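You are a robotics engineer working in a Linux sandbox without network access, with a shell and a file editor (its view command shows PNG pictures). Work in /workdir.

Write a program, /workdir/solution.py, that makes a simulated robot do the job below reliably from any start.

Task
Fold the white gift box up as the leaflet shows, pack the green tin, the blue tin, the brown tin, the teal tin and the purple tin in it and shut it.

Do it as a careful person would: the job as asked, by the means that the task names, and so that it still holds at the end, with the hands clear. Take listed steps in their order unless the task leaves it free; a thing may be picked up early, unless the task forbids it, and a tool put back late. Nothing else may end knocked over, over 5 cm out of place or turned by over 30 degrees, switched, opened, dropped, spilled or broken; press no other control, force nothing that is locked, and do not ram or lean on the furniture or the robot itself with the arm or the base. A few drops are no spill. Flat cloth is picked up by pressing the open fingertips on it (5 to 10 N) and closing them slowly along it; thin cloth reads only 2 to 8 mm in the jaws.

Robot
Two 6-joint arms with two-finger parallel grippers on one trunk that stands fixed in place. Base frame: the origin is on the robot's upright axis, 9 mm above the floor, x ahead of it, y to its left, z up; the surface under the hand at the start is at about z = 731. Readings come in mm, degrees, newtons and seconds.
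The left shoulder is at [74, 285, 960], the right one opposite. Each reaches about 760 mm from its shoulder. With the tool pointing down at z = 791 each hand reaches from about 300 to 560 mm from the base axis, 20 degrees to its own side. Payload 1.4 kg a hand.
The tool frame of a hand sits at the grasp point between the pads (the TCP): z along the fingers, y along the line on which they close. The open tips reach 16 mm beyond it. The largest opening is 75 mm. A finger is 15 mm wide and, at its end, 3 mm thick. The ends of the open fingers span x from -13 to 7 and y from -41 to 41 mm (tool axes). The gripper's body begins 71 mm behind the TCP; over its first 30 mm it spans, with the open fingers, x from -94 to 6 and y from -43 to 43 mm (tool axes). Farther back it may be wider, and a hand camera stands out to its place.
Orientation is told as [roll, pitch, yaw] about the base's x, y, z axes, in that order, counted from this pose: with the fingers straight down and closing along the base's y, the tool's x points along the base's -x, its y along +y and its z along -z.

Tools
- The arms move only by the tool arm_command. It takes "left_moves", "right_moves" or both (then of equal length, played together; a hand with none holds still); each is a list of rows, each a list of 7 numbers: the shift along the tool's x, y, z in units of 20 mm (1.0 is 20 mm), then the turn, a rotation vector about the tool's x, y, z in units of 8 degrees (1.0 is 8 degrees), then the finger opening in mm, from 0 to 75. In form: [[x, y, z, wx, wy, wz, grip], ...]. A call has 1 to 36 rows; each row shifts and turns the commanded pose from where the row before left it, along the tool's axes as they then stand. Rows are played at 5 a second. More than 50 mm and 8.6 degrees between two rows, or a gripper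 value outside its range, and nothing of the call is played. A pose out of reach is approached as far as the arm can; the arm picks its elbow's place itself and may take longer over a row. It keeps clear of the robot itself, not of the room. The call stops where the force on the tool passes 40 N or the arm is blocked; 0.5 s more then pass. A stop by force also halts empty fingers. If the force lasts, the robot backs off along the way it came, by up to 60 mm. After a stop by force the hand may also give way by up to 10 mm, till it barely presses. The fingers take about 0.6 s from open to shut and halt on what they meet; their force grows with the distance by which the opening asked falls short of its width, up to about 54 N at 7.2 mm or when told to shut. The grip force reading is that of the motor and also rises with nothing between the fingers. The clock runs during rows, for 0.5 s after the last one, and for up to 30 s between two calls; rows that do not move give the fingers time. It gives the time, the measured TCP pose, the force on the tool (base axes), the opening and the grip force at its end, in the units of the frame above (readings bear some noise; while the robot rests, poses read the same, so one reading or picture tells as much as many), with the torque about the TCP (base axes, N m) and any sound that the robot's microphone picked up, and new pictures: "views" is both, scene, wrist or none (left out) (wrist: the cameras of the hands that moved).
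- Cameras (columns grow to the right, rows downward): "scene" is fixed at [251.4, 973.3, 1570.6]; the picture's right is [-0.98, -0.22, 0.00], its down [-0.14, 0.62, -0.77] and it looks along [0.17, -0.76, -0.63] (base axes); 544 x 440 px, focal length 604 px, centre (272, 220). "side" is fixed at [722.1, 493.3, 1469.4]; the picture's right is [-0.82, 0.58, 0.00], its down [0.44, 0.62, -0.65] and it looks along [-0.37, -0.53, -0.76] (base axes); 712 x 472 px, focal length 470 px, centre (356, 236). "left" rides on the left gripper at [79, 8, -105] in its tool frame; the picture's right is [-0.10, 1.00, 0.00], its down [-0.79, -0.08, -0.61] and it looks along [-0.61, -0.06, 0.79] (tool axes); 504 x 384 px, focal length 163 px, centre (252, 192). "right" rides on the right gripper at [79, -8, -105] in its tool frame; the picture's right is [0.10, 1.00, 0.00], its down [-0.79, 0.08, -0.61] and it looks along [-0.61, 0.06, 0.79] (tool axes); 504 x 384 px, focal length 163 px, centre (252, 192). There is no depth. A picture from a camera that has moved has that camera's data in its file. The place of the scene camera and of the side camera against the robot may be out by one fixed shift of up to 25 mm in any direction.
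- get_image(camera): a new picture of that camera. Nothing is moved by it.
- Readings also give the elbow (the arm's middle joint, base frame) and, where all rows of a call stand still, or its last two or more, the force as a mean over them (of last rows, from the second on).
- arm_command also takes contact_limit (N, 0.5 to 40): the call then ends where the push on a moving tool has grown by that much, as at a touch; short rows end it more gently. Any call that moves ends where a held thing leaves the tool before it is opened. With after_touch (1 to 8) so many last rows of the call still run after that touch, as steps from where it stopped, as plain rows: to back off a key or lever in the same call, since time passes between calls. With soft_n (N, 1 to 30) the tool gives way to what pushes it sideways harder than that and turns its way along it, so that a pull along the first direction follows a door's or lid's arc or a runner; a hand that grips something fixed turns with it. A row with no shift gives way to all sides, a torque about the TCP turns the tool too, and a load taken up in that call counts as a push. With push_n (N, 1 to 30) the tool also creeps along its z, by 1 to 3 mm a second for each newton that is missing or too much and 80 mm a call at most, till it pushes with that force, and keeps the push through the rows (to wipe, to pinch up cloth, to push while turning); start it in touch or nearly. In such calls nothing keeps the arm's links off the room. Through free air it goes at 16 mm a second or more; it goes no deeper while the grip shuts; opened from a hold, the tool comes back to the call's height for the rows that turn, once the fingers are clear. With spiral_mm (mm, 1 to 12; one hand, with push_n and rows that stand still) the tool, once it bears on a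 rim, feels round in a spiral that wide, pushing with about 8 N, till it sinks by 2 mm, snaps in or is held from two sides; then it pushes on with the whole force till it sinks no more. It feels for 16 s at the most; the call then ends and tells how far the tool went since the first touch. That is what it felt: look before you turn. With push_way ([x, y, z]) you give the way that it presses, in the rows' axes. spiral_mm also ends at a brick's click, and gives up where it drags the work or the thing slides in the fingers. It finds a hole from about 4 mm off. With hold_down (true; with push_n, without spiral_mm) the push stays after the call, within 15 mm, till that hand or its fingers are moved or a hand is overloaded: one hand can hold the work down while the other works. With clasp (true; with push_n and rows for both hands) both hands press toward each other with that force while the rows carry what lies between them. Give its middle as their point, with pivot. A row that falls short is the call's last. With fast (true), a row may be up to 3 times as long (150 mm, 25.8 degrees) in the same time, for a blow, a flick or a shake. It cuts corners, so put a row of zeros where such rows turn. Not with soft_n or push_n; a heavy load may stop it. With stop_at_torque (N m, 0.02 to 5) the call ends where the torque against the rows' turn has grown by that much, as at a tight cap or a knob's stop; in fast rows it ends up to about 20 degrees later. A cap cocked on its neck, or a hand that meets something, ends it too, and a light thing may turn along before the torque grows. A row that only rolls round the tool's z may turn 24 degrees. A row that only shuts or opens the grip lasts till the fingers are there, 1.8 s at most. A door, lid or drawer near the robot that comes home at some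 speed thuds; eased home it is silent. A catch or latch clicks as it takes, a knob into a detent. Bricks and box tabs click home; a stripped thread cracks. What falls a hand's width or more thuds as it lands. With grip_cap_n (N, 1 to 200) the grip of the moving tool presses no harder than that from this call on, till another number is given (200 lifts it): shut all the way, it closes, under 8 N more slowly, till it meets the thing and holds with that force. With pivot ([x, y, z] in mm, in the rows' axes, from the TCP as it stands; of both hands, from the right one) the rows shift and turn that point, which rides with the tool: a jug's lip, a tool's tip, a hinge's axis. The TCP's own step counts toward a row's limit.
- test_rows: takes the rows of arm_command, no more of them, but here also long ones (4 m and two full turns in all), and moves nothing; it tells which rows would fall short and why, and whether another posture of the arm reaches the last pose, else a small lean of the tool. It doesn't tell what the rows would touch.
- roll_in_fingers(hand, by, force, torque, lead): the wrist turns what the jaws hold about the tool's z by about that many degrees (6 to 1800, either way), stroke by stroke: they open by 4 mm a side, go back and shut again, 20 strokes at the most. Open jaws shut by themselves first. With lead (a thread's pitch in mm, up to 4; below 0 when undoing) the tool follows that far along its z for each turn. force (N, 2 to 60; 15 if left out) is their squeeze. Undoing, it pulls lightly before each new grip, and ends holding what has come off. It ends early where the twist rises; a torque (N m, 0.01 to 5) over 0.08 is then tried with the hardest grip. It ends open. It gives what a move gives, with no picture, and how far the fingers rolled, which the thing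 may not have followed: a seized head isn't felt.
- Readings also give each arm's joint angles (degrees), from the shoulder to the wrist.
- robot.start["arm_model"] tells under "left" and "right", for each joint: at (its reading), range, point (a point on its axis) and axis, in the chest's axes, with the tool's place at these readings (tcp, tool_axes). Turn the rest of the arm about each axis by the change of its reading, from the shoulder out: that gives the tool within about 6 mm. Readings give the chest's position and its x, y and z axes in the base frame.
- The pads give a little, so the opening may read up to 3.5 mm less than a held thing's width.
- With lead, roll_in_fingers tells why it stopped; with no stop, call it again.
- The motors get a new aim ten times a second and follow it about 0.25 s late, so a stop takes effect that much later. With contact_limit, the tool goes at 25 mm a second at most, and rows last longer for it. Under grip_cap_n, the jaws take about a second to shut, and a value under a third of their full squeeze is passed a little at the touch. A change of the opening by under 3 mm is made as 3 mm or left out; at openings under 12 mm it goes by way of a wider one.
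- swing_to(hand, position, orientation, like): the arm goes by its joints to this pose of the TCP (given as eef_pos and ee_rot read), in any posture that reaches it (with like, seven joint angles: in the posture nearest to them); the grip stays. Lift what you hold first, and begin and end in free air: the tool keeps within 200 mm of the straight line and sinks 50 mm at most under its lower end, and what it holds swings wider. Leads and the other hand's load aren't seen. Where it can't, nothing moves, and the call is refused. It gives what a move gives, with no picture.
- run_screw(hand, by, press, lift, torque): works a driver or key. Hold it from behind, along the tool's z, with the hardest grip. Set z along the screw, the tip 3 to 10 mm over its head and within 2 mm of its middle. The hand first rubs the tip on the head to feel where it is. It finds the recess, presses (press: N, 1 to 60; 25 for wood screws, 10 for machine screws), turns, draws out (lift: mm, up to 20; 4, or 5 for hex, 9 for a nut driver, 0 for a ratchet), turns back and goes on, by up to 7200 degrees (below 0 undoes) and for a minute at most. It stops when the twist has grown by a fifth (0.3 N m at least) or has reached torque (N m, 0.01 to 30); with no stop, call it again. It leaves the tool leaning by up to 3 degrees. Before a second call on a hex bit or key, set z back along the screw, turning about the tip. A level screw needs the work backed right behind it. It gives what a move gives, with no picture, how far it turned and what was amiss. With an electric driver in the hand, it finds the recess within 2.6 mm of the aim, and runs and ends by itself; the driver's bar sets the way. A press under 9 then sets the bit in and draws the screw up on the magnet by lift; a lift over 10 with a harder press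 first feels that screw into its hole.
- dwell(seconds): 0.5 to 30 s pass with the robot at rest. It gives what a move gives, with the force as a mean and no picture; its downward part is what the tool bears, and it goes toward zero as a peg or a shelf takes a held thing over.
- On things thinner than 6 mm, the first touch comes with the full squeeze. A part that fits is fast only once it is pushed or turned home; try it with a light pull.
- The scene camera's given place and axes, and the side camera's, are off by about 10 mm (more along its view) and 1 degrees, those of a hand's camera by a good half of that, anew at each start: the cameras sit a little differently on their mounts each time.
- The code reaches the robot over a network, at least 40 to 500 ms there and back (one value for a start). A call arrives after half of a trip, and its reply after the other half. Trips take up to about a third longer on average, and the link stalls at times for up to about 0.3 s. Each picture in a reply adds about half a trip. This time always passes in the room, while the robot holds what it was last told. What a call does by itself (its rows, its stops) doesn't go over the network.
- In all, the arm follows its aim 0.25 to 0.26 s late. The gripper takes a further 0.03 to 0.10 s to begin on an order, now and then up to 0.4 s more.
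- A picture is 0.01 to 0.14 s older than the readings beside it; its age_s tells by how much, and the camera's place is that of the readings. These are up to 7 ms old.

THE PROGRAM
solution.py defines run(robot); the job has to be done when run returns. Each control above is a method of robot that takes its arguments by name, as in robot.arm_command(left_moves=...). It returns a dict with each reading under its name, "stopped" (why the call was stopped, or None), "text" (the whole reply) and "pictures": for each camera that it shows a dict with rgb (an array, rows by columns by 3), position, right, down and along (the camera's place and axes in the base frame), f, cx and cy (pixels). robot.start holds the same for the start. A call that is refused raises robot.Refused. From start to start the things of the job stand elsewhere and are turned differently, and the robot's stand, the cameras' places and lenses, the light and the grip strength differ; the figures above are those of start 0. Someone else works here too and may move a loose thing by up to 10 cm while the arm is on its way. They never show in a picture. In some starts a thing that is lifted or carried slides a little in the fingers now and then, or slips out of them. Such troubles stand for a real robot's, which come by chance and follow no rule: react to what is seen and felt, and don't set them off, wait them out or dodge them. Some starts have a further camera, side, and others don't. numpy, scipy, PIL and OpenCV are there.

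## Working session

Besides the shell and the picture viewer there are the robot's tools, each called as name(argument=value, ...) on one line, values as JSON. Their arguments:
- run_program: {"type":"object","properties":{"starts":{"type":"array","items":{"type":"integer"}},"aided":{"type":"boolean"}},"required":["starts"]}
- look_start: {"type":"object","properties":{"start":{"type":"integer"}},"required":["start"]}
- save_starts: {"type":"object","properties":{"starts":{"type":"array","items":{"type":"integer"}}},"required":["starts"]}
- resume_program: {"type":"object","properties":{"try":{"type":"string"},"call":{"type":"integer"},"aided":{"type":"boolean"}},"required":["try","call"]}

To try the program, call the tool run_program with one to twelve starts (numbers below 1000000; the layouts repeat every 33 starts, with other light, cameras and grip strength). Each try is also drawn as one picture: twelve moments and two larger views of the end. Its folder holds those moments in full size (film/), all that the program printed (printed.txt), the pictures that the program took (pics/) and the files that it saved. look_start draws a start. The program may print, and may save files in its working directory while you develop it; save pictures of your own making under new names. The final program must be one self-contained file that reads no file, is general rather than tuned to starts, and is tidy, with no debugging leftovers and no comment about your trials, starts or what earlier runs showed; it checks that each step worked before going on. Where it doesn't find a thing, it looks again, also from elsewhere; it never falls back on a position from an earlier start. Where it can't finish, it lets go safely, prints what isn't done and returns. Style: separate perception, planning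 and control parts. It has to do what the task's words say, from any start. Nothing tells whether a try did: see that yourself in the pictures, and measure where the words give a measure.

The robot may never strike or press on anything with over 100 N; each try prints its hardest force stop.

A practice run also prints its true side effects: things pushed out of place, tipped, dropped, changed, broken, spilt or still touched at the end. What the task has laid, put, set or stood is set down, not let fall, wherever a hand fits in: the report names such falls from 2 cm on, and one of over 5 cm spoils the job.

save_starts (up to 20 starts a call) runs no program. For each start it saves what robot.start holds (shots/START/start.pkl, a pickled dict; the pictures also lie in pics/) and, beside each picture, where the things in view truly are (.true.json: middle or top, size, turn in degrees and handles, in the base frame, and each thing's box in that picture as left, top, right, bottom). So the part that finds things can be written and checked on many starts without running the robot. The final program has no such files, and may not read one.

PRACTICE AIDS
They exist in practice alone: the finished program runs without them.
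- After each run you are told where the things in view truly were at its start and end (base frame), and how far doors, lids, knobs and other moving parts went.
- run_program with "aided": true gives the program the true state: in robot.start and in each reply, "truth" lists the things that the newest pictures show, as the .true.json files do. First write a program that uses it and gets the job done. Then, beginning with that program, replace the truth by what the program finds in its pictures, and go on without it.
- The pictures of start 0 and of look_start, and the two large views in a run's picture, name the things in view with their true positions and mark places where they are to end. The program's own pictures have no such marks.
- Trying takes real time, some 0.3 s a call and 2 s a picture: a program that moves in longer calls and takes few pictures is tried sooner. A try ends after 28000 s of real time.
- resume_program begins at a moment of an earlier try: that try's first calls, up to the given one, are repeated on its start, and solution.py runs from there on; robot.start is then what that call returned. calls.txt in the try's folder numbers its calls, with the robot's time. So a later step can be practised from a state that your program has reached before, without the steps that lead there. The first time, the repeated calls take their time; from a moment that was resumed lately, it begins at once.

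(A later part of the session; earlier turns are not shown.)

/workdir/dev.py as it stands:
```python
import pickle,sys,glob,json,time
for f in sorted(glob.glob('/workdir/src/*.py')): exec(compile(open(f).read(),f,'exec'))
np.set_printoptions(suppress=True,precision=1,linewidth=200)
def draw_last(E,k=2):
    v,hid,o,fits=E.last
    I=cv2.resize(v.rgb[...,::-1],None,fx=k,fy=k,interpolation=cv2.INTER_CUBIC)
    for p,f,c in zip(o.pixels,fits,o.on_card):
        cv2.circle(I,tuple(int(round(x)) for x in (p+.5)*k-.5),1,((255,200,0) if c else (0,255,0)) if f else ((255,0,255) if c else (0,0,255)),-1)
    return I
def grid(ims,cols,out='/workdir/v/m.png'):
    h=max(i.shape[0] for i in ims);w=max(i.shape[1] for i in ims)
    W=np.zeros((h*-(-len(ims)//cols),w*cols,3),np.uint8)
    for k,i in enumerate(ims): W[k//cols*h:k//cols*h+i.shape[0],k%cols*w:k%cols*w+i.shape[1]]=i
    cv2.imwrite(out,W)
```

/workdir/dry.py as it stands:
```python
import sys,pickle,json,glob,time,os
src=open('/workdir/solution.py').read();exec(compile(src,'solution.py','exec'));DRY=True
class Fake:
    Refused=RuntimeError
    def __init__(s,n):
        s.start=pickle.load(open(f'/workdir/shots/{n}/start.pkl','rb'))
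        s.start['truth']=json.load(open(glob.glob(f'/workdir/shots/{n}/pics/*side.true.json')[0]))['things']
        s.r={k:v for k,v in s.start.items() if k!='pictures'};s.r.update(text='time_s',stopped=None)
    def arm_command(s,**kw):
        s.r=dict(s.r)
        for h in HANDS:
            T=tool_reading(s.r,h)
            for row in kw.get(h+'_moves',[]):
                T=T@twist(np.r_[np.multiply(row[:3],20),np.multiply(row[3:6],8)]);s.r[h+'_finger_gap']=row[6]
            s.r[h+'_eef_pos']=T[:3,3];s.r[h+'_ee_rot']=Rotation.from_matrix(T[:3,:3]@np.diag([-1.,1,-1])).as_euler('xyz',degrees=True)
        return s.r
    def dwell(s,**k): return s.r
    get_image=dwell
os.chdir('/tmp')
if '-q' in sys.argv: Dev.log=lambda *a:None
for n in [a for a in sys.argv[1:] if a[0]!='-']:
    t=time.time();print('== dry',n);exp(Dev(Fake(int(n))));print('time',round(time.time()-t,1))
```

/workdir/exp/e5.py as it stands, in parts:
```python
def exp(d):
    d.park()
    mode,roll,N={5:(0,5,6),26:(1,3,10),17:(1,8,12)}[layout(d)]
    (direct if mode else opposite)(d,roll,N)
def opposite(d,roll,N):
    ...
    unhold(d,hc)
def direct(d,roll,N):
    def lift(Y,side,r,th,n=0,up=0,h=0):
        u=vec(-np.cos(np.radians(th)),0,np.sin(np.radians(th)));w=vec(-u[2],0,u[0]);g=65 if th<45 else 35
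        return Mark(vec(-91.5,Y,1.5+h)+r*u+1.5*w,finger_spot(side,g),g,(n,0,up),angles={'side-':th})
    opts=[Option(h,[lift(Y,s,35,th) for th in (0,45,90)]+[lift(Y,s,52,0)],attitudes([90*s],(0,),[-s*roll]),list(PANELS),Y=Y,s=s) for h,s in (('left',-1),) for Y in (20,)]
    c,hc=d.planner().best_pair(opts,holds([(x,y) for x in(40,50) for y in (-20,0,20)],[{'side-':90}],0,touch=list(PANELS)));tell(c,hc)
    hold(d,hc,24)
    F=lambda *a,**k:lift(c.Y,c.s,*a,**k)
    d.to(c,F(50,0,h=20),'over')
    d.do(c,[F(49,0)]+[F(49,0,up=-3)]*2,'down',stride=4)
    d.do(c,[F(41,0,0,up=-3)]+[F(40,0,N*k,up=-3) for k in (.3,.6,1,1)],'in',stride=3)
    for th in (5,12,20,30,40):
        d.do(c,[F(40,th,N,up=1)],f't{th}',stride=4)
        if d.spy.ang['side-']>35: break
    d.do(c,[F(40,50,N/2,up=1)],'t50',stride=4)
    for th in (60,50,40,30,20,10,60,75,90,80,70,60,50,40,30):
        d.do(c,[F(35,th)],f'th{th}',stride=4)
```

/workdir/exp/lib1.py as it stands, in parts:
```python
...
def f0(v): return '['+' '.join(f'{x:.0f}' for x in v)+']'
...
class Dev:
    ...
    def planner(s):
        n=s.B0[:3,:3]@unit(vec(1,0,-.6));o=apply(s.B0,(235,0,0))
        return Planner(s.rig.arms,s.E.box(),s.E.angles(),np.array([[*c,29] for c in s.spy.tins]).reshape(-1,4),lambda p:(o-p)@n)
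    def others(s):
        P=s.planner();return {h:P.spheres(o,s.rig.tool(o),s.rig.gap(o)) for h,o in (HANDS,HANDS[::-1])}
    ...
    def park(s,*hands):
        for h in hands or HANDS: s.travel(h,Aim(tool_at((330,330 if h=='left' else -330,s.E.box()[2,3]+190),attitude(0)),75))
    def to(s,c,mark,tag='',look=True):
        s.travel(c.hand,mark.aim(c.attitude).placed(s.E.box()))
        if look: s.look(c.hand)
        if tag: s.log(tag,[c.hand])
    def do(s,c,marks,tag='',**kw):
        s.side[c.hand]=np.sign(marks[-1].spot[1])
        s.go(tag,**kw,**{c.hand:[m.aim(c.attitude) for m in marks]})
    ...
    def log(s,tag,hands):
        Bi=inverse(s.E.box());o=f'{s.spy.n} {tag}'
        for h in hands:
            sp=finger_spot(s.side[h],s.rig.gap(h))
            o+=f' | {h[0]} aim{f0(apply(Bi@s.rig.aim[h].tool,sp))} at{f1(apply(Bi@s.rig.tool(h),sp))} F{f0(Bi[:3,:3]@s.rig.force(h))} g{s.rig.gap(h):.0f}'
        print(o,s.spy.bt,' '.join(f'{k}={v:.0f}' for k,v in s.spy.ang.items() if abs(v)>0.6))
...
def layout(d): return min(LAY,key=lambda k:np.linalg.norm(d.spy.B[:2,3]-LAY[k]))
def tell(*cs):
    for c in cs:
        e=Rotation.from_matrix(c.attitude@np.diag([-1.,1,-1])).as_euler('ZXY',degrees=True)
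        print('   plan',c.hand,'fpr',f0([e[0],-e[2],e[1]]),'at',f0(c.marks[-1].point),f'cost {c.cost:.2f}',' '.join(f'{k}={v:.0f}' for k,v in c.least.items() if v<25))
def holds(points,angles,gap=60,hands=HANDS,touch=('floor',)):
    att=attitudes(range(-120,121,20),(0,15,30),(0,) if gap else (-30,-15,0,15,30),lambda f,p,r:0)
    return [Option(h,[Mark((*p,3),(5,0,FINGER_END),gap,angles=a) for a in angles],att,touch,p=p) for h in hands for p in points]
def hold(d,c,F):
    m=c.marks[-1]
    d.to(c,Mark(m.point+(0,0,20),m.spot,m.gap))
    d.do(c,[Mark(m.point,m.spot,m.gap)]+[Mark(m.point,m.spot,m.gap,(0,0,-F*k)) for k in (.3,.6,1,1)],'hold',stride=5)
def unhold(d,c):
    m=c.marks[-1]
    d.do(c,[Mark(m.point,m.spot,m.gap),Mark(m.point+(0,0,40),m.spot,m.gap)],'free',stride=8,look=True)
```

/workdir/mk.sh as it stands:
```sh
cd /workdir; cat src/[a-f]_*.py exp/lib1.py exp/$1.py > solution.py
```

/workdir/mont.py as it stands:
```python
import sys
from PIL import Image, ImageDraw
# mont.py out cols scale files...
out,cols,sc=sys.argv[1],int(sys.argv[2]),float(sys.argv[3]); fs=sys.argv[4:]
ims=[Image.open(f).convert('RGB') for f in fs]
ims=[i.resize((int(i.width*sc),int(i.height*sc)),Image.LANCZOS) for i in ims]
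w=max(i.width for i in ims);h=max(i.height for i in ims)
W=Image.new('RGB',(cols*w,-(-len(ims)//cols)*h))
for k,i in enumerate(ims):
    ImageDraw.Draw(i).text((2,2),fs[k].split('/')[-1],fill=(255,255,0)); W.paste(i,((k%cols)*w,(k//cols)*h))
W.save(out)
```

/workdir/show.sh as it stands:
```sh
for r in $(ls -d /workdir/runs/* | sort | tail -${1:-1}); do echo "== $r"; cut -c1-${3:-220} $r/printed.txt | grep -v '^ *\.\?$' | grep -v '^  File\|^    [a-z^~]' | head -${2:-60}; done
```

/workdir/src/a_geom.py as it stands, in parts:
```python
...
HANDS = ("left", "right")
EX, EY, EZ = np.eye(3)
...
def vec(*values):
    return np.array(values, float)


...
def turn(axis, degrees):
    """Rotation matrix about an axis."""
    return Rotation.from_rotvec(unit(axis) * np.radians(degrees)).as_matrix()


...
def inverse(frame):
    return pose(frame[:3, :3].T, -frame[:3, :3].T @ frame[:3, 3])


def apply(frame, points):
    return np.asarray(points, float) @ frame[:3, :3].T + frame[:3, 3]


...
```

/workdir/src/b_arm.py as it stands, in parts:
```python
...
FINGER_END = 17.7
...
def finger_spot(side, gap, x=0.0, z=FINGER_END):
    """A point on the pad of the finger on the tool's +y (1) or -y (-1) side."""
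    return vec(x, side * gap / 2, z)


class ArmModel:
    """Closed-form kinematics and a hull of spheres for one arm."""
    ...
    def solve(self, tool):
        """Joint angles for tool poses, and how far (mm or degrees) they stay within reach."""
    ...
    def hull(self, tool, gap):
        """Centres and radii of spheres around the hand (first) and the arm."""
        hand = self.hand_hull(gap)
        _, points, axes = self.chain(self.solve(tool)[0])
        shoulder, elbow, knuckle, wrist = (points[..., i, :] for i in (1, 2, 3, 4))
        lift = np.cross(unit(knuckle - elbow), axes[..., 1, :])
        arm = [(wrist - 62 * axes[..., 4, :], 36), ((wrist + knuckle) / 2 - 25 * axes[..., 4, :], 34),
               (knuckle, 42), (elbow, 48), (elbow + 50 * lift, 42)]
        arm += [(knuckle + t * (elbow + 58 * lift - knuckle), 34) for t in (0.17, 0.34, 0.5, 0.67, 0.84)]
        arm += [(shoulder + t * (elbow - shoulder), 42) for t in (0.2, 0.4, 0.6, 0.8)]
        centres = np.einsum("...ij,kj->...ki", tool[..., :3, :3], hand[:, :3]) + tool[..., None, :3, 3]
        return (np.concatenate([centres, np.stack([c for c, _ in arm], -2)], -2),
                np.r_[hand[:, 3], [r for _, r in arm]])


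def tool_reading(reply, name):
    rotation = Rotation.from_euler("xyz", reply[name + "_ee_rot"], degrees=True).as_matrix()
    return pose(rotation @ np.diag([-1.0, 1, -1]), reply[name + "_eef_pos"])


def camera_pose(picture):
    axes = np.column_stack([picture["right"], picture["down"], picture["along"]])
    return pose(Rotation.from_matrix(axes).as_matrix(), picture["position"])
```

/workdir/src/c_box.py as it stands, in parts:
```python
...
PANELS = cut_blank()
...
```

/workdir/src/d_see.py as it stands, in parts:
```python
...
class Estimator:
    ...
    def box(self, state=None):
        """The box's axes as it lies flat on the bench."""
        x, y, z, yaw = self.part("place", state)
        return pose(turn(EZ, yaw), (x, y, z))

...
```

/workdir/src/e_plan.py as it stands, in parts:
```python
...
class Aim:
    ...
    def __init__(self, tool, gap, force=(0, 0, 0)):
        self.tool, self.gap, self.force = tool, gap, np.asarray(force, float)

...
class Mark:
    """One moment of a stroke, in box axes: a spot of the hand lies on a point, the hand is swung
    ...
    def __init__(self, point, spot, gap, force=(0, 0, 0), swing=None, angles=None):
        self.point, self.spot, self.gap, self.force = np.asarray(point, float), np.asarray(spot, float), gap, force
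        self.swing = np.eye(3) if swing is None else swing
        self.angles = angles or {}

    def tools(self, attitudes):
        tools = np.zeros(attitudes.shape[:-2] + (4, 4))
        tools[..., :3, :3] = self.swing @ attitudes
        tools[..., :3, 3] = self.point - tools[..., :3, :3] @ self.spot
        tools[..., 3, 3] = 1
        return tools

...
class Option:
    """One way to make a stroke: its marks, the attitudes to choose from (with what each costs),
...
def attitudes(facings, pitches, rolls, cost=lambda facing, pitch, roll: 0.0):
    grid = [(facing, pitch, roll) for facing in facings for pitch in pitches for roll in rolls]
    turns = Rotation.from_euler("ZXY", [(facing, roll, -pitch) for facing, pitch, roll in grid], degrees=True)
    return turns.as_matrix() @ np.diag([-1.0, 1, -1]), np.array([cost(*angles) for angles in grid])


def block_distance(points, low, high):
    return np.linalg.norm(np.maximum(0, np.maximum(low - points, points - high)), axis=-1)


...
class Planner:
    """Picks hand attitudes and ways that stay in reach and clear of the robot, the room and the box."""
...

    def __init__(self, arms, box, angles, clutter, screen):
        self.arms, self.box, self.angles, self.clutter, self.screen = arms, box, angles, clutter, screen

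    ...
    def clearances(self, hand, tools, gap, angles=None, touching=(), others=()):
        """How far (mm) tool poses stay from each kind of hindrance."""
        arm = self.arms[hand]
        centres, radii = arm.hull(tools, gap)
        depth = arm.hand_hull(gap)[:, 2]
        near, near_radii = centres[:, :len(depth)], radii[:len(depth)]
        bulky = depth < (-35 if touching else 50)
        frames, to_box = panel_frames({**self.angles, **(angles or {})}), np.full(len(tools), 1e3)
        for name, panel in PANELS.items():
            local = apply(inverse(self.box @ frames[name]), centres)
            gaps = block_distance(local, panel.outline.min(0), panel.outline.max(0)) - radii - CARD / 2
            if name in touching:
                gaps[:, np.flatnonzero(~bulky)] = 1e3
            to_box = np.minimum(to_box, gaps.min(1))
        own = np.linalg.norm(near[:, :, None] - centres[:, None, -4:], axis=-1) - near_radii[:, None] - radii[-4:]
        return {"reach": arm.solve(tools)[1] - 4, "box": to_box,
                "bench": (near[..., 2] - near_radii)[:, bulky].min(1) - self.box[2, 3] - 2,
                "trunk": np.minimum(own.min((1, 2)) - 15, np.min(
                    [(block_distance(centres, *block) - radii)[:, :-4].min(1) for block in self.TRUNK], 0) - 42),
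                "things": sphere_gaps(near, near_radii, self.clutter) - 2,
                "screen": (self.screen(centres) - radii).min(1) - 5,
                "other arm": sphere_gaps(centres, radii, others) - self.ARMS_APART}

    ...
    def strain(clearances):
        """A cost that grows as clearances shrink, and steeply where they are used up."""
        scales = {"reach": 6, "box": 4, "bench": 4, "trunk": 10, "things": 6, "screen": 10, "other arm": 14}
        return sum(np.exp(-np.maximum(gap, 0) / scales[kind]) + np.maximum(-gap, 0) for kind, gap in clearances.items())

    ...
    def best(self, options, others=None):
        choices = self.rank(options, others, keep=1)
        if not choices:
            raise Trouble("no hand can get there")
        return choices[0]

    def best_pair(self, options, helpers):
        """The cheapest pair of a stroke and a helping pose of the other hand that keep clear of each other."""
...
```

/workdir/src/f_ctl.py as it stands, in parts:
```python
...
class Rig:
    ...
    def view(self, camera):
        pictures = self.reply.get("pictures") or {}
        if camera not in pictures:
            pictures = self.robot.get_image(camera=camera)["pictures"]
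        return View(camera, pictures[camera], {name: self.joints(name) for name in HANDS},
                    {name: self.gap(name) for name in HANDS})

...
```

```bash
cd /workdir && ./show.sh 3
```

```text
== /workdir/runs/014_start17
   plan left fpr [-90 -0 8] at [-144 20 0] cost 0.11 trunk=22
   plan right fpr [60 30 30] at [50 0 3] cost 0.00 
5 hold | r aim[53 3 5] at[52.8 0.5 1.8] F[-3 -2 25] g0 [397 7 749 1 0] 
7 over | l aim[-108 21 25] at[-109.1 23.8 22.1] F[0 -0 0] g65 [397 7 749 1 0] 
8 down | l aim[-140 20 0] at[-141.9 21.8 0.9] F[-0 1 5] g65 [397 7 749 1 0] 
9 in | l aim[-132 20 -0] at[-126.9 25.8 1.7] F[-8 0 0] g66 [401 7 749 0 0] side-=1
10 t5 | l aim[-132 20 3] at[-125.2 27.6 6.3] F[-6 -4 -4] g66 [402 8 749 0 0] side-=6
11 t12 | l aim[-131 20 8] at[-85.8 26.7 21.1] F[-1 1 -1] g65 [402 8 749 0 0] 
   !! 12 ['left hand out of reach, approached as far as the arm can: row 1 (row 1: the arm would meet the other arm; short by 3.0 mm and 0.0 degrees)']
ce(p,list) else [p])] for h,p in paths.items()},stride,sweep) File "solution.py", line 952, in play raise Trouble(self.reply["stopped"] or "a pose was out of reach") <run_path>.Trouble: a pose was out of reach 
== /workdir/runs/014_start26
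   plan left fpr [-90 -0 3] at [-144 20 0] cost 0.20 trunk=16 other arm=21
   plan right fpr [60 30 30] at [40 0 3] cost 0.00 
5 hold | r aim[43 3 5] at[44.7 -0.0 3.8] F[-4 -2 25] g0 [373 61 744 10 0] 
   !! 6 ['left hand out of reach, approached as far as the arm can: row 14 (row 14: the arm would meet the other arm; short by 4.0 mm and 1.0 degrees)', 'the left forearm leant on something, up to 15 N']
ravel s.rig.play({h:[Aim(x,aim.gap) for x in t[2::3]]+[aim]}) File "solution.py", line 952, in play raise Trouble(self.reply["stopped"] or "a pose was out of reach") <run_path>.Trouble: a pose was out of reach 
== /workdir/runs/014_start5
   plan left fpr [-90 -0 5] at [-82 20 146] cost 0.19 trunk=17 other arm=16
   plan right fpr [100 30 0] at [116 0 3] cost 0.06 reach=17
5 hold | r aim[115 4 5] at[112.0 4.0 2.7] F[2 -1 19] g22 [378 47 739 -2 0] 
   !! 6 ['left hand out of reach, approached as far as the arm can: row 14 (row 14: the arm would meet the other arm; short by 12.0 mm and 3.0 degrees)', 'the left forearm leant on something, up to 6 N']
ravel s.rig.play({h:[Aim(x,aim.gap) for x in t[2::3]]+[aim]}) File "solution.py", line 952, in play raise Trouble(self.reply["stopped"] or "a pose was out of reach") <run_path>.Trouble: a pose was out of reach 
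```

```bash
cd /workdir && python3 mont.py v/m.png 2 1 runs/014_start26/film/11* runs/014_start5/film/11*; cat runs/014_start26/calls.txt | cut -c1-200
```

```text
1 2.8 s arm_command
2 5.3 s arm_command
3 11.7 s arm_command
4 12.0 s get_image
5 15.0 s arm_command
6 18.7 s arm_command
```

View /workdir/v/m.png

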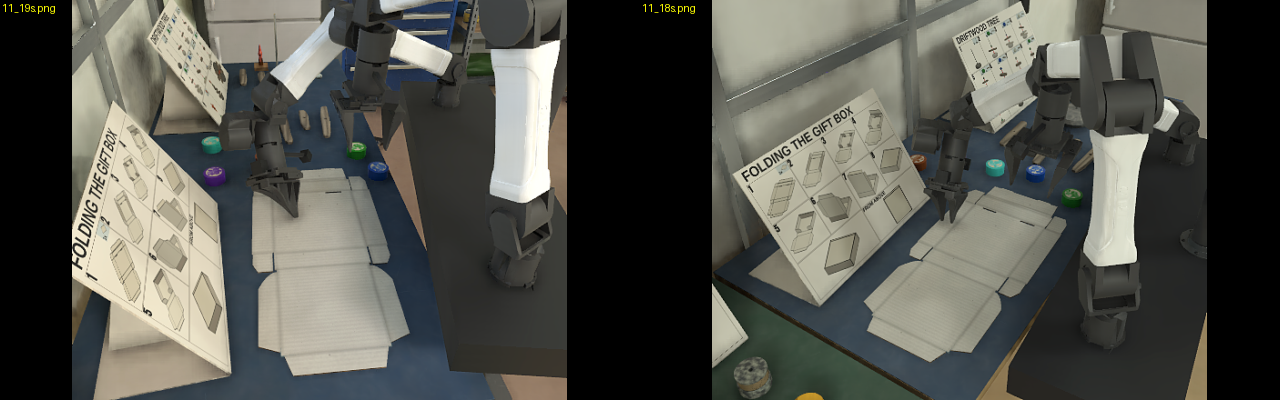

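```bash
cd /workdir && cat > /tmp/w.py <<'EOF'
import sys
sys.argv=['x','-q']
exec(open('/workdir/dry.py').read())
old=Planner.way
def way(s,hand,a,b,gap,others):
    t=old(s,hand,a,b,gap,others);g=s.clearances(hand,t,gap,others=others)
    if len(t)>30 and hand=='left' and b[2,3]<800:
        for k in range(2,len(t),6):
            c,r=s.arms[hand].hull(t[k],gap);G=np.linalg.norm(c[:,None]-others[:,:3],axis=-1)-r[:,None]-others[:,3];i,j=np.unravel_index(G.argmin(),G.shape)
            print(k//3+1,f0(t[k,:3,3]),f0(s.arms[hand].solve(t[k])[0]),{n:round(v[k]) for n,v in g.items() if v[k]<60},i,j,f0(c[i]),f0(others[j]))
    return t
Planner.way=way
exp(Dev(Fake(26)))
EOF
python3 /tmp/w.py
```

```text
   plan left fpr [-90 -0 3] at [-144 20 0] cost 0.23 trunk=15
   plan right fpr [60 30 30] at [50 -20 3] cost 0.01 
1 [337 311 936] [-1 11 102 66 90 -7] {'reach': 18} 27 50 [408 256 994] [473 -40 888 42]
3 [346 270 911] [8 14 104 61 91 -10] {'reach': 23} 27 50 [404 202 969] [473 -40 888 42]
5 [347 228 887] [17 17 106 56 91 -13] {'reach': 28} 27 50 [390 148 944] [473 -40 888 42]
7 [340 185 862] [25 21 108 51 91 -16] {'reach': 33} 34 50 [378 110 938] [473 -40 888 42]
9 [325 143 837] [34 24 110 46 92 -19] {'reach': 38, 'other arm': 60} 35 50 [370 80 914] [473 -40 888 42]
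11 [302 105 813] [43 27 112 41 92 -21] {'reach': 43, 'box': 51, 'bench': 52, 'other arm': 42} 36 50 [360 47 891] [473 -40 888 42]
13 [272 72 789] [52 30 113 36 93 -24] {'reach': 48, 'box': 27, 'bench': 28, 'trunk': 33, 'other arm': 49} 50 56 [274 28 1029] [371 -105 1012 34]
```

```bash
cd /workdir && cat >> dev.py <<'EOF'
def draw_hull(pic,arms,tools,gaps,k=1.5):
    I=cv2.resize(np.asarray(pic['rgb'])[...,::-1],None,fx=k,fy=k);I=(255*(I/255.)**.6).astype(np.uint8);C=inverse(camera_pose(pic))
    for h in tools:
        c,r=arms[h].hull(tools[h],gaps[h]);c=apply(C,c)
        for p,rr in list(zip(c,r))[28:]:
            if p[2]>50: cv2.circle(I,(int(k*(pic['cx']+pic['f']*p[0]/p[2])),int(k*(pic['cy']+pic['f']*p[1]/p[2]))),int(k*pic['f']*rr/p[2]),(0,255,0) if h=='left' else (0,0,255),1)
    return I
EOF
python3 - <<'EOF'
exec(open('/workdir/dev.py').read())
ims=[]
for n,cam in ((26,'scene'),(5,'scene')):
    st=pickle.load(open(f'/workdir/shots/{n}/start.pkl','rb'));arms={h:ArmModel(h,st) for h in HANDS}
    ims.append(draw_hull(st['pictures'][cam],arms,{h:tool_reading(st,h) for h in HANDS},{h:75 for h in HANDS},1.2))
grid(ims,2)
EOF
```

```text
(no output)
```

View /workdir/v/m.png

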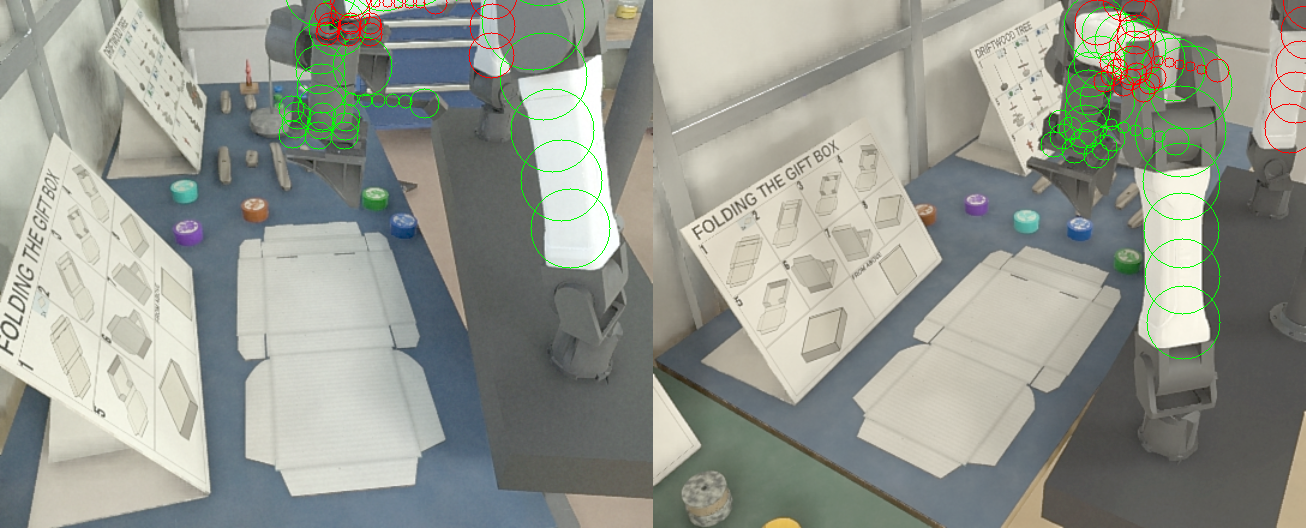

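```bash
cd /workdir && python3 - <<'EOF'
s=open('src/b_arm.py').read()
s=s.replace("""        arm = [(wrist - 62 * axes[..., 4, :], 36), ((wrist + knuckle) / 2 - 25 * axes[..., 4, :], 34),""","""        motor = -self.mirror * axes[..., 4, :]
        arm = [(wrist + 62 * motor, 36), ((wrist + knuckle) / 2 + 25 * motor, 34),""")
open('src/b_arm.py','w').write(s)
EOF
cat > /tmp/pr2.py <<'EOF'
__name__='x';exec(open('/tmp/pr.py').read())
for n,px in ((26,[(498,460),(432,107),(580,360),(490,134),(507,490)]),(5,[(1043-653,488),(1168-653,440)])):
    p=pickle.load(open(f'shots/{n}/start.pkl','rb'))['pictures']['scene'];C=camera_pose(p)
    for u,v in px:
        r=C[:3,:3]@vec((u/1.2-p['cx'])/p['f'],(v/1.2-p['cy'])/p['f'],1);print(n,[(C[:3,3]+r*(z-C[2,3])/r[2]).round() for z in (895,845)])
o=[]
for h,T,gap,oT,og in arm:
    c,r=arms[h].hull(T,gap);c2,r2=arms['left'].hull(oT,og)
    g=np.linalg.norm(c[:,None]-c2,axis=-1)-r[:,None]-r2;i,j=np.unravel_index(g.argmin(),g.shape);o.append((round(g.min()),int(i),int(j),int(gap)))
print([x[0] for x in sorted(o) if x[3]==0],[x[0] for x in sorted(o) if x[3]])
for X,Z0,Z1 in ((160,845,895),(160,833,895)):
  o=[]
  for h,T,gap in body:
    c,r=arms[h].hull(T,75);c,r=c[:-4],r[:-4]
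    g=np.array([(block_distance(c,*b)-r) for b in [(vec(-160,-420,Z0),vec(X,420,Z1)),(vec(-80,-20,0),vec(-20,20,1500))]+Planner.TRUNK[2:]]);b,i=np.unravel_index(g.argmin(),g.shape);o.append((round(g.min()),int(b),int(i)))
  print([x[0] for x in sorted(o) if x[1]==0 and x[2]!=47],'cam',[x[0] for x in sorted(o) if x[1]==0 and x[2]==47],[x for x in sorted(o) if x[1]>0])
EOF
python3 /tmp/pr2.py
```

```text
170 91
26 [array([182., 483., 895.]), array([168., 447., 845.])]
26 [array([ 177., -330.,  895.]), array([ 162., -457.,  845.])]
26 [array([ 76., 355., 895.]), array([ 49., 305., 845.])]
26 [array([  81., -209.,  895.]), array([  55., -321.,  845.])]
26 [array([180., 512., 895.]), array([165., 480., 845.])]
5 [array([159., 468., 895.]), array([173., 433., 845.])]
5 [array([ 65., 340., 895.]), array([ 72., 295., 845.])]
[-31, -23, -23, -18, -16, -16, -11, -9, -6, -4, -3, -2, -1, -1, -1, 0, 0, 0, 1, 1, 2, 2, 3, 3, 4, 5, 7, 7, 8, 8, 10, 12, 13, 13, 13, 14, 15, 16, 18, 21, 21, 21, 24, 30] [-29, -26, -26, -23, -19, -19, -19, -18, -17, -17, -16, -16, -15, -10, -8, -6, -5, -4, -2, -2, -2, -1, -1, 0, 0, 2, 2, 3, 4, 4, 6, 6, 6, 7, 7, 8, 8, 9, 9, 9, 9, 10, 11, 12, 12, 13, 13]
[-29, -23, -17, -15, -15, -15, -15, -14, -14, -14, -13, -13, -12, -12, -12, -11, -9, -9, -9, -9, -9, -8, -8, -8, -8, -8, -7, -7, -7, -6, -6, -6, -5, -3, -2, 1, 1, 1, 1, 1, 2, 2, 3, 3, 3, 3, 3, 4, 5, 5, 5, 6, 6, 7, 8, 9, 9, 9, 9, 10, 10, 10, 10, 11, 11, 11, 11, 11, 12, 13, 14, 16, 18, 18, 18, 19, 19, 19, 21, 21, 22, 22, 22, 23, 24] cam [-19, -19, -19, -19, -19, -19, -19, -19, -19, -19, -19, -19, -19, -19, -12, -10, -10, -10, -9, -7, -5, -5, -4, -4, -4, -2, -2, -1, 0, 0, 1, 3, 3, 3, 4, 4, 5, 5, 5, 6, 6, 7, 7, 7, 7, 7, 10, 11, 12, 13, 16, 17, 19, 20, 23, 27, 29, 33, 37, 43, 45] [(-19, 2, 47), (-19, 2, 47), (-19,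 3, 47), (-18, 2, 47), (-18, 3, 47), (-16, 3, 30), (-16, 3, 47), (-15, 3, 47), (-13, 2, 47), (-9, 3, 47), (0, 3, 30), (1, 1, 47), (1, 3, 10), (1, 3, 47), (3, 3, 21), (4, 2, 24), (5, 3, 47), (6, 1, 50), (6, 2, 44), (7, 2, 24), (9, 1, 50), (9, 1, 50), (13, 2, 47), (18, 2, 47)]
[-29, -23, -17, -15, -15, -15, -15, -14, -14, -14, -13, -13, -12, -12, -12, -11, -9, -9, -9, -9, -9, -8, -8, -8, -8, -8, -7, -7, -7, -6, -6, -6, -5, -3, -2, 1, 1, 1, 1, 1, 2, 2, 3, 3, 3, 3, 3, 4, 5, 5, 5, 5, 6, 6, 6, 6, 7, 7, 8, 8, 8, 8, 9, 9, 9, 9, 10, 10, 11, 11, 11, 13, 14, 14, 14, 14, 14, 15, 15, 16, 16, 18, 21, 22, 22] cam [-19, -19, -19, -19, -19, -19, -19, -19, -19, -19, -19, -19, -19, -19, -12, -10, -10, -10, -9, -7, -5, -5, -4, -4, -4, -2, -2, -1, 0, 0, 1, 2, 3, 3, 3, 3, 3, 4, 4, 5, 5, 5, 5, 6, 6, 6, 7, 7, 7, 7, 8, 9, 10, 11, 14, 18, 19, 23, 27, 32, 34] [(-19, 2, 47), (-19, 2, 47), (-19, 3, 47), (-18, 2, 47), (-18, 3, 47), (-16, 3, 30), (-16, 3, 47), (-15, 3, 47), (-13, 2, 47), (-9, 3, 47), (0, 3, 30), (1, 1, 47), (1, 3, 10), (1, 3, 47), (3, 3, 21), (4, 2, 24), (5, 3, 47), (6, 1, 50), (6, 2, 44), (7, 2, 24), (9, 1, 50), (9, 1, 50), (13, 2, 47), (18, 2, 47)]
```

```bash
cd /workdir && sed -i 's/for X,Z0,Z1 in .*:/for X,Z0,Z1 in ((160,800,850),(160,810,860)):/; s/^print(\[x\[0\] for x in sorted(o) if x\[3\].*//; s/;print(n,.*//; s/,\[x for x in sorted(o) if x\[1\]>0\])/)/' /tmp/pr2.py && python3 /tmp/pr2.py; python3 -c "
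import pickle
for n in (0,5,26,17,25):
    s=pickle.load(open(f'shots/{n}/start.pkl','rb'));print(s['chest position'],s['arm_model']['left']['point'][:2])"
```

```text
170 91
[-3, 1, 3, 3, 4, 4, 4, 4, 5, 5, 5, 5, 5, 5, 5, 5, 5, 5, 5, 5, 5, 5, 5, 5, 5, 5, 5, 5, 6, 6, 6, 6, 6, 6, 6, 6, 6, 6, 6, 6, 6, 6, 6, 7, 7, 7, 7, 7, 7, 7, 7, 7, 7, 7, 8, 8, 8, 8, 8, 8, 8, 8, 8, 8, 9, 9, 9, 9, 9, 9, 9, 10, 10, 10, 10, 10, 10, 10, 11, 11, 11, 11, 11, 11, 11, 12, 12, 12, 12, 12, 14, 14, 14, 14, 15, 16] cam [-4, -4, -3, -2, -1, 1, 1, 2, 2, 2, 2, 2, 2, 3, 3, 3, 4, 4, 4, 4, 4, 4, 4, 4, 4, 4, 4, 5, 5, 5, 5, 6, 6, 6, 6, 6, 6, 6, 7, 7, 7, 8]
[-9, -4, -3, -2, -1, 0, 0, 1, 1, 1, 1, 2, 2, 2, 2, 2, 2, 2, 3, 3, 3, 3, 3, 3, 3, 3, 3, 3, 3, 3, 4, 4, 4, 4, 4, 4, 4, 4, 4, 5, 5, 5, 5, 5, 5, 5, 5, 5, 5, 5, 5, 5, 5, 6, 6, 6, 6, 6, 6, 6, 6, 6, 6, 6, 7, 7, 7, 7, 7, 7, 7, 8, 8, 8, 8, 8, 9, 9, 9, 9, 9, 10, 10, 11, 11, 11, 11, 12, 14, 14, 14, 15, 17] cam [-10, -6, -5, -5, -4, -4, -3, -2, -2, -2, 0, 0, 1, 1, 1, 1, 2, 2, 2, 3, 3, 3, 3, 4, 4, 4, 4, 4, 4, 4, 4, 4, 5, 5, 5, 5, 6, 6, 6, 6, 7, 7, 7, 8, 9, 12, 15]
[-0.0, -0.2, 960.0] [[60.0, 300.0, -40.9], [73.5, 285.3, 0.0]]
[-0.3, -0.2, 959.9] [[60.0, 300.0, -40.9], [73.8, 285.5, 0.0]]
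[0.0, -0.0, 960.1] [[60.0, 300.0, -40.9], [76.3, 288.4, 0.0]]
[0.0, -0.0, 960.1] [[60.0, 300.0, -40.9], [73.7, 285.4, 0.0]]
[-0.0, -0.1, 959.9] [[60.0, 300.0, -40.9], [73.8, 285.5, 0.0]]
```

```bash
cd /workdir && python3 - <<'EOF'
s=open('src/e_plan.py').read()
i=s.index("    TRUNK = ");j=s.index("    def __init__(self, arms, box,")
s=s[:i]+'''    TRUNK = [(vec(-160, -450, 800), vec(160, 450, 850)), (vec(-80, -25, 0), vec(-15, 25, 1500)),
             (vec(10, 250, 850), vec(110, 350, 1000)), (vec(10, -350, 850), vec(110, -250, 1000))]
    ARMS_APART = 18

'''+s[j:]
s=s.replace("for block in self.TRUNK], 0) - 42)","for block in self.TRUNK], 0) - 16)")
open('src/e_plan.py','w').write(s)
s=open('exp/e5.py').read()
s=s[:s.index('def direct')].replace("""    mode,roll,N={5:(0,5,6),26:(1,3,10),17:(1,8,12)}[layout(d)]
    (direct if mode else opposite)(d,roll,N)""","""    overhang(d) if layout(d)==13 else opposite(d,5,6)""")+'''
def overhang(d):
    rig=d.rig
    att=attitudes(range(-120,121,20),(0,),(0,))
    M=lambda x,z=3,F=0:Mark((x,70,z),(0,0,FINGER_END),70,(0,0,-F))
    c=d.planner().best([Option(h,[M(20),M(-10)],att,list(PANELS)) for h in HANDS],d.others());tell(c)
    d.to(c,M(20,20));d.do(c,[M(20),M(20,3,6),M(20,3,6),M(-20,3,6)],'drag',stride=5)
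    d.do(c,[M(-15,3,0),M(-15,40)],'up',look=True);d.park(c.hand)
    def lift(Y,side,r,th,h=0):
        u=vec(-np.cos(np.radians(th)),0,np.sin(np.radians(th)));w=vec(-u[2],0,u[0])
        return Mark(vec(-91.5,Y,1.5+h)+r*u+1.5*w,finger_spot(side,40),40,swing=turn(EY,max(th-50,0)*.5),angles={'side-':th})
    opts=[Option(h,[lift(Y,s,35,th) for th in (0,45,90,130)]+[lift(Y,s,60,0,-8)],attitudes([90*s],(0,10,20),[-s*35]),list(PANELS),Y=Y,s=s) for h,s in (('left',-1),('right',1)) for Y in (-40,-20,0,20,40)]
    c,hc=d.planner().best_pair(opts,holds([(x,y) for x in(0,20) for y in (-30,0,30)],[{'side-':120}],0));tell(c,hc)
    hold(d,hc,22)
    F=lambda *a,**k:lift(c.Y,c.s,*a,**k)
    d.to(c,F(58,0,h=25),'over')
    d.do(c,[F(56,0,-11)],'down',stride=6,look=True)
    d.do(c,[F(35,0,-11)],'under',stride=6)
    for th in (0,10,20,30,20,10,0,30,45,60,50,40,30,20,10,60,75,90,80,70,60,50,40,30,90,110,130,110,90,70,50):
        d.do(c,[F(33,th)],f'th{th}',stride=4,look=th in(130,))
    rig.robot.dwell(seconds=20);d.log('wait',[c.hand])
'''
open('exp/e5.py','w').write(s)
EOF
./mk.sh e5; python3 dry.py -q 5 13 2>&1 | tail -12
```

```text
   plan right fpr [100 30 0] at [116 0 3] cost 0.04 reach=19
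time 0.2
== dry 13
   plan left fpr [-100 -0 0] at [-10 70 3] cost 0.00 
Traceback (most recent call last):
  File "/workdir/dry.py", line 22, in <module>
    t=time.time();print('== dry',n);exp(Dev(Fake(int(n))));print('time',round(time.time()-t,1))
                                    ~~~^^^^^^^^^^^^^^^^^^^
  File "solution.py", line 1058, in exp
  File "solution.py", line 1086, in overhang
  File "solution.py", line 831, in best_pair
Trouble: the two hands can't get there together
```

run_program(starts=[5,13], aided=true)

```text
start 5: the program ran to its end; ended at 26 s after 13 calls; force stops 0; side effects: glass box right side is still touched; picture: runs/015_start5/film.png
truly, at the start (base frame, mm): white gift box middle [378.0, 47.0, 739.0], turned -2.0 degrees; tin middle [264.0, -175.0, 750.0], turned 125.0 degrees; white gift box inside top [378.0, 49.0, 740.0], turned -2.0 degrees; tin middle [385.0, -234.0, 750.0], turned 14.0 degrees; tin middle [685.0, -129.0, 750.0], turned 140.0 degrees; tin middle [490.0, -208.0, 750.0], turned -169.0 degrees; tin middle [610.0, -216.0, 750.0], turned -102.0 degrees; white gift box left side middle [265.0, 51.0, 739.0], turned to 0.0 degrees (shut 90.0, open 0.0); white gift box left front ear middle [262.0, -69.0, 739.0], turned to 0.0 degrees (shut 90.0, open 0.0); white gift box left back ear middle [269.0, 169.0, 739.0], turned to 0.0 degrees (shut 90.0, open 0.0); white gift box front wall middle [375.0, -71.0, 739.0], turned to -0.0 degrees (shut 90.0, open 0.0); white gift box inner wall middle [373.0, -120.0, 739.0], turned to 0.0 degrees (shut 90.0, open 0.0); white gift box wall top middle [374.0, -96.0, 739.0], turned to 0.0 degrees (shut 90.0, open 0.0); white gift box back wall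 middle [382.0, 166.0, 739.0], turned to -0.0 degrees (shut 90.0, open 0.0); white gift box right side middle [491.0, 44.0, 739.0], turned to 0.0 degrees (shut 90.0, open 0.0); driftwood stick middle [289.0, -392.0, 746.0], turned -97.0 degrees
truly, at the end (base frame, mm): white gift box middle [379.0, 48.0, 739.0], turned -2.0 degrees; tin middle [264.0, -175.0, 750.0], turned 125.0 degrees; white gift box inside top [379.0, 49.0, 740.0], turned -2.0 degrees; tin middle [385.0, -234.0, 750.0], turned 14.0 degrees; tin middle [685.0, -129.0, 750.0], turned 140.0 degrees; tin middle [490.0, -208.0, 750.0], turned -169.0 degrees; tin middle [610.0, -216.0, 750.0], turned -102.0 degrees; white gift box right side middle [492.0, 44.0, 739.0], turned to -0.0 degrees (shut 90.0, open 0.0); white gift box left side middle [266.0, 51.0, 739.0], turned to 1.1 degrees (shut 90.0, open 0.0); white gift box right front ear middle [488.0, -76.0, 739.0], turned to 0.1 degrees (shut 90.0, open 0.0); white gift box left back ear middle [270.0, 169.0, 739.0], turned to -0.1 degrees (shut 90.0, open 0.0); white gift box right back ear middle [496.0, 161.0, 739.0], turned to 0.1 degrees (shut 90.0, open 0.0); white gift box back wall middle [383.0, 166.0, 739.0], turned to 0.0 degrees (shut 90.0, open 0.0); white gift box left front ear middle [262.0, -69.0, 739.0], turned to -0.1 degrees (shut 90.0, open 0.0); white gift box front wall middle [375.0, -71.0, 739.0], turned to 0.5 degrees (shut 90.0, open 0.0); white gift box wall top middle [374.0, -95.0, 739.0], turned to -0.0 degrees (shut 90.0, open 0.0)
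truly, parts that move: white gift box left side turns from 90 (shut) to 0 (open) degrees: 0 at the start, 0 to 1.7 on the way, 1.1 at the end; white gift box left front ear turns from 90 (shut) to 0 (open) degrees: 0 at the start, -0.1 to 0 on the way, -0.1 at the end; white gift box left back ear turns from 90 (shut) to 0 (open) degrees: 0 at the start, -0.1 to 0 on the way, -0.1 at the end; white gift box front wall turns from 90 (shut) to 0 (open) degrees: -0 at the start, -0 to 0.5 on the way, 0.5 at the end; white gift box inner wall turns from 90 (shut) to 0 (open) degrees: 0 at the start, 0 to 0 on the way, -0 at the end; white gift box wall top turns from 90 (shut) to 0 (open) degrees: 0 at the start, 0 to 0 on the way, -0 at the end; white gift box back wall turns from 90 (shut) to 0 (open) degrees: -0 at the start, -0 to 2.8 on the way, 0 at the end; white gift box right side turns from 90 (shut) to 0 (open) degrees: 0 at the start, 0 to 9.2 on the way, -0 at the end
                                                                                                                                                                                                                                                                                                                                                                                                                                                                                                                                                                                                                                                                                                                                                                                                                                                                                                                                                                                                                                                                                                                                                                                                                                                                                                                                                                                                                                                               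                                                                                                                                                                                                                                                                                                                                                                                                                                                                                                                                                                                                                                                                                                                                                                                                                                                                                                                                                                                                                                                                                                                                   .

start 13: the program ran to its end; ended at 18 s after 8 calls; force stops 0; side effects: none; picture: runs/015_start13/film.png
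truly, at the start (base frame, mm): white gift box middle [396.0, 85.0, 740.0], turned 10.0 degrees; tin middle [497.0, -228.0, 751.0], turned 92.0 degrees; white gift box inside top [396.0, 87.0, 741.0], turned 10.0 degrees; tin middle [368.0, -167.0, 751.0], turned 95.0 degrees; tin middle [617.0, -100.0, 751.0], turned 101.0 degrees; tin middle [593.0, -221.0, 751.0], turned 12.0 degrees; tin middle [479.0, -140.0, 751.0], turned -96.0 degrees; white gift box left side middle [285.0, 66.0, 740.0], turned to 0.0 degrees (shut 90.0, open 0.0); driftwood stick middle [373.0, -360.0, 747.0], turned -100.0 degrees; white gift box left front ear middle [305.0, -52.0, 740.0], turned to 0.0 degrees (shut 90.0, open 0.0); driftwood stick middle [309.0, -372.0, 747.0], turned -104.0 degrees; white gift box left back ear middle [265.0, 182.0, 740.0], turned to 0.0 degrees (shut 90.0, open 0.0); driftwood stick middle [253.0, -344.0, 747.0], turned -105.0 degrees; driftwood stick middle [424.0, -407.0, 747.0], turned -108.0 degrees; driftwood stick middle [487.0, -401.0, 747.0], turned -101.0 degrees; white gift box front wall middle [416.0, -31.0, 740.0], turned to -0.0 degrees (shut 90.0, open 0.0)
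truly, at the end (base frame, mm): white gift box middle [378.0, 82.0, 740.0], turned 10.0 degrees; tin middle [497.0, -228.0, 751.0], turned 92.0 degrees; white gift box inside top [378.0, 84.0, 742.0], turned 10.0 degrees; tin middle [368.0, -167.0, 751.0], turned 95.0 degrees; tin middle [617.0, -100.0, 751.0], turned 101.0 degrees; tin middle [593.0, -221.0, 751.0], turned 12.0 degrees; tin middle [479.0, -140.0, 751.0], turned -96.0 degrees; driftwood stick middle [309.0, -372.0, 747.0], turned -104.0 degrees; driftwood stick middle [373.0, -360.0, 747.0], turned -100.0 degrees; white gift box lid middle [340.0, 310.0, 740.0], turned to -0.0 degrees (shut 90.0, open 0.0); driftwood stick middle [253.0, -344.0, 747.0], turned -105.0 degrees; white gift box lid flap middle [322.0, 417.0, 740.0], turned to 0.0 degrees (shut 90.0, open 0.0); white gift box right lid wing middle [442.0, 330.0, 740.0], turned to 0.0 degrees (shut 90.0, open 0.0); white gift box left lid wing middle [237.0, 296.0, 740.0], turned to 0.0 degrees (shut 90.0, open 0.0); driftwood stick middle [424.0, -407.0, 747.0], turned -108.0 degrees; white gift box back wall middle [359.0, 199.0, 740.0], turned to 0.0 degrees (shut 90.0, open 0.0)
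truly, parts that move: white gift box left side turns from 90 (shut) to 0 (open) degrees: 0 at the start, 0 to 0 on the way, 0 at the end; white gift box left front ear turns from 90 (shut) to 0 (open) degrees: 0 at the start, 0 to 0 on the way, 0 at the end; white gift box left back ear turns from 90 (shut) to 0 (open) degrees: 0 at the start, 0 to 0 on the way, 0 at the end; white gift box front wall turns from 90 (shut) to 0 (open) degrees: -0 at the start, -0 to -0 on the way, 0 at the end; white gift box lid turns from 90 (shut) to 0 (open) degrees: 0 at the start, 0 to 0 on the way, -0 at the end; white gift box left lid wing turns from 90 (shut) to 0 (open) degrees: 0 at the start, 0 to 0 on the way, 0 at the end; white gift box lid flap turns from 90 (shut) to 0 (open) degrees: 0 at the start, 0 to 0 on the way, 0 at the end; white gift box right lid wing turns from 90 (shut) to 0 (open) degrees: 0 at the start, 0 to 0 on the way, 0 at the end
                                                                                                                                                                                                                                                                                                                                                                                                                                                                                                                                                                                                                                                                                                                                                                                                                                                                                                                                                                                                                                                                                                                                                                                                                                                                                                                                                                                                                                                                                         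                                                                                                                                                                                                                                                                                                                                                                                                                                                                                                                                                                                                                                                                                                                                                                                                                                                                                                                                                                                                                                                                                                         .
```

```bash
cd /workdir && ./show.sh 2
```

```text
== /workdir/runs/015_start13
   plan left fpr [-100 -0 0] at [-10 70 3] cost 0.00 
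5 drag | l aim[-20 70 3] at[-8.0 67.1 4.8] F[3 -0 7] g70 [378 82 740 10 0] 
7 up | l aim[3 71 40] at[7.1 73.7 40.1] F[0 0 -1] g70 [378 82 740 10 0] 
for y in (-30,0,30)],[{'side-':120}],0));tell(c,hc) File "solution.py", line 831, in best_pair raise Trouble("the two hands can't get there together") <run_path>.Trouble: the two hands can't get there together 
== /workdir/runs/015_start5
   plan left fpr [-90 -0 5] at [-82 20 146] cost 0.03 other arm=9
   plan right fpr [100 30 0] at [116 0 3] cost 0.06 reach=17
5 hold | r aim[115 4 5] at[111.7 4.2 2.1] F[-5 -5 19] g22 [378 47 739 -2 0] 
7 over | l aim[-105 21 23] at[-108.0 24.6 23.4] F[2 -3 -1] g75 [378 47 739 -2 0] 
8 down | l aim[-141 20 0] at[-143.4 21.8 1.0] F[-0 -1 4] g75 [378 47 739 -2 0] 
9 in | l aim[-133 20 0] at[-132.0 22.2 2.5] F[-6 2 1] g75 [379 48 739 -2 0] 
10 t2 | l aim[-133 20 8] at[-131.7 22.5 11.4] F[-5 3 -0] g75 [379 48 742 -2 2] back=1 side+=2
11 t5 | l aim[-133 20 20] at[-130.7 22.2 21.7] F[-2 -2 -1] g75 [379 48 746 -2 5] back=2 side+=5
12 t10 | l aim[-130 20 39] at[-128.4 22.8 40.4] F[-1 -2 0] g75 [380 48 754 -2 9] side-=2 back=3 side+=9
   !! 13 ['left hand out of reach, approached as far as the arm can: row 1 (row 1: the arm would meet the other arm; short by 5.0 mm and 1.0 degrees)']
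ce(p,list) else [p])] for h,p in paths.items()},stride,sweep) File "solution.py", line 953, in play raise Trouble(self.reply["stopped"] or "a pose was out of reach") <run_path>.Trouble: a pose was out of reach 
```

```bash
cd /workdir && cat >> exp/lib1.py <<'EOF'
def why(P,options,others=None,n=3):
    out=[]
    for o in options:
        tools=np.array([P.box@m.tools(o.attitudes) for m in o.marks])
        G=[P.clearances(o.hand,t,m.gap,m.angles,o.touching,(others or {}).get(o.hand,())) for m,t in zip(o.marks,tools)]
        L={k:np.min([g[k] for g in G],0) for k in G[0]};c=P.strain(L)+o.costs;i=c.argmin()
        out.append(SimpleNamespace(hand=o.hand,attitude=o.attitudes[i],cost=c[i],marks=o.marks,least={f'{k}@{np.argmin([g[k][i] for g in G])}':v[i] for k,v in L.items()}))
    tell(*sorted(out,key=lambda c:c.cost)[:n])
EOF
sed -i "s/^    c,hc=d.planner().best_pair(opts,holds(\[(x,y) for x in(0,20)/    why(d.planner(),opts)\n&/" exp/e5.py; ./mk.sh e5; python3 dry.py -q 13 2>&1 | grep plan
```

```text
   plan left fpr [-100 -0 0] at [-10 70 3] cost 0.00 
   plan left fpr [-90 0 35] at [-152 -40 -8] cost 12.25 bench@4=23 trunk@4=-11
   plan left fpr [-90 0 35] at [-152 -20 -8] cost 14.53 bench@4=23 trunk@4=-14
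   plan left fpr [-90 0 35] at [-152 0 -8] cost 17.89 bench@4=23 trunk@4=-17
```

```bash
cd /workdir && cat > exp/e5.py <<'EOF'
def exp(d):
    d.park();Planner.ARMS_APART=35
    roll,N=5,6
    def lift(Y,side,r,th,n=0,up=0,h=0):
        u=vec(-np.cos(np.radians(th)),0,np.sin(np.radians(th)));g=50
        return Mark(vec(91.5,Y,h)+r*u,finger_spot(side,g),g,-n*u+(0,0,up),turn(EY,-min(th,5)))
    opts=[Option(h,[lift(Y,s,227,th) for th in (0,20,35)],attitudes([90*s],(0,),[-s*roll]),list(PANELS),Y=Y,s=s) for h,s in (('left',-1),('right',1)) for Y in (0,20,40)]
    hs=[Option(h,[Mark((116,y,3),(5,0,FINGER_END),0)],attitudes(range(-120,121,20),(20,35),(-20,-10,0,10,20)),list(PANELS)) for h in HANDS for y in (0,20)]
    c,hc=d.planner().best_pair(opts,hs);tell(c,hc)
    hold(d,hc,16)
    F=lambda *a,**k:lift(c.Y,c.s,*a,**k)
    d.to(c,F(234,0,h=20),'over')
    d.do(c,[F(233,0)]+[F(233,0,up=-3)]*2,'down',stride=4)
    d.do(c,[F(225,0,0,up=-3)]+[F(225,0,N,up=-4)]*2,'in',stride=3)
    for th in (2,5,10,15,20,25,30,35):
        d.do(c,[F(224,th,N,up=0)],f't{th}',stride=8)
    unhold(d,hc)
    d.do(c,[F(250,35)],'off')
    for k in range(3): d.rig.robot.dwell(seconds=10);d.log('wait',[])
    d.rig.view('side')
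EOF
./mk.sh e5; python3 dry.py -q 5 17 4 2>&1 | tail -12
```

```text
== dry 5
   plan left fpr [-90 -0 5] at [-94 40 130] cost 0.04 
   plan right fpr [60 35 20] at [116 0 3] cost 0.00 
Traceback (most recent call last):
  File "/workdir/dry.py", line 22, in <module>
    t=time.time();print('== dry',n);exp(Dev(Fake(int(n))));print('time',round(time.time()-t,1))
                                    ~~~^^^^^^^^^^^^^^^^^^^
  File "solution.py", line 1083, in exp
  File "solution.py", line 906, in view
KeyError: 'pictures'
```

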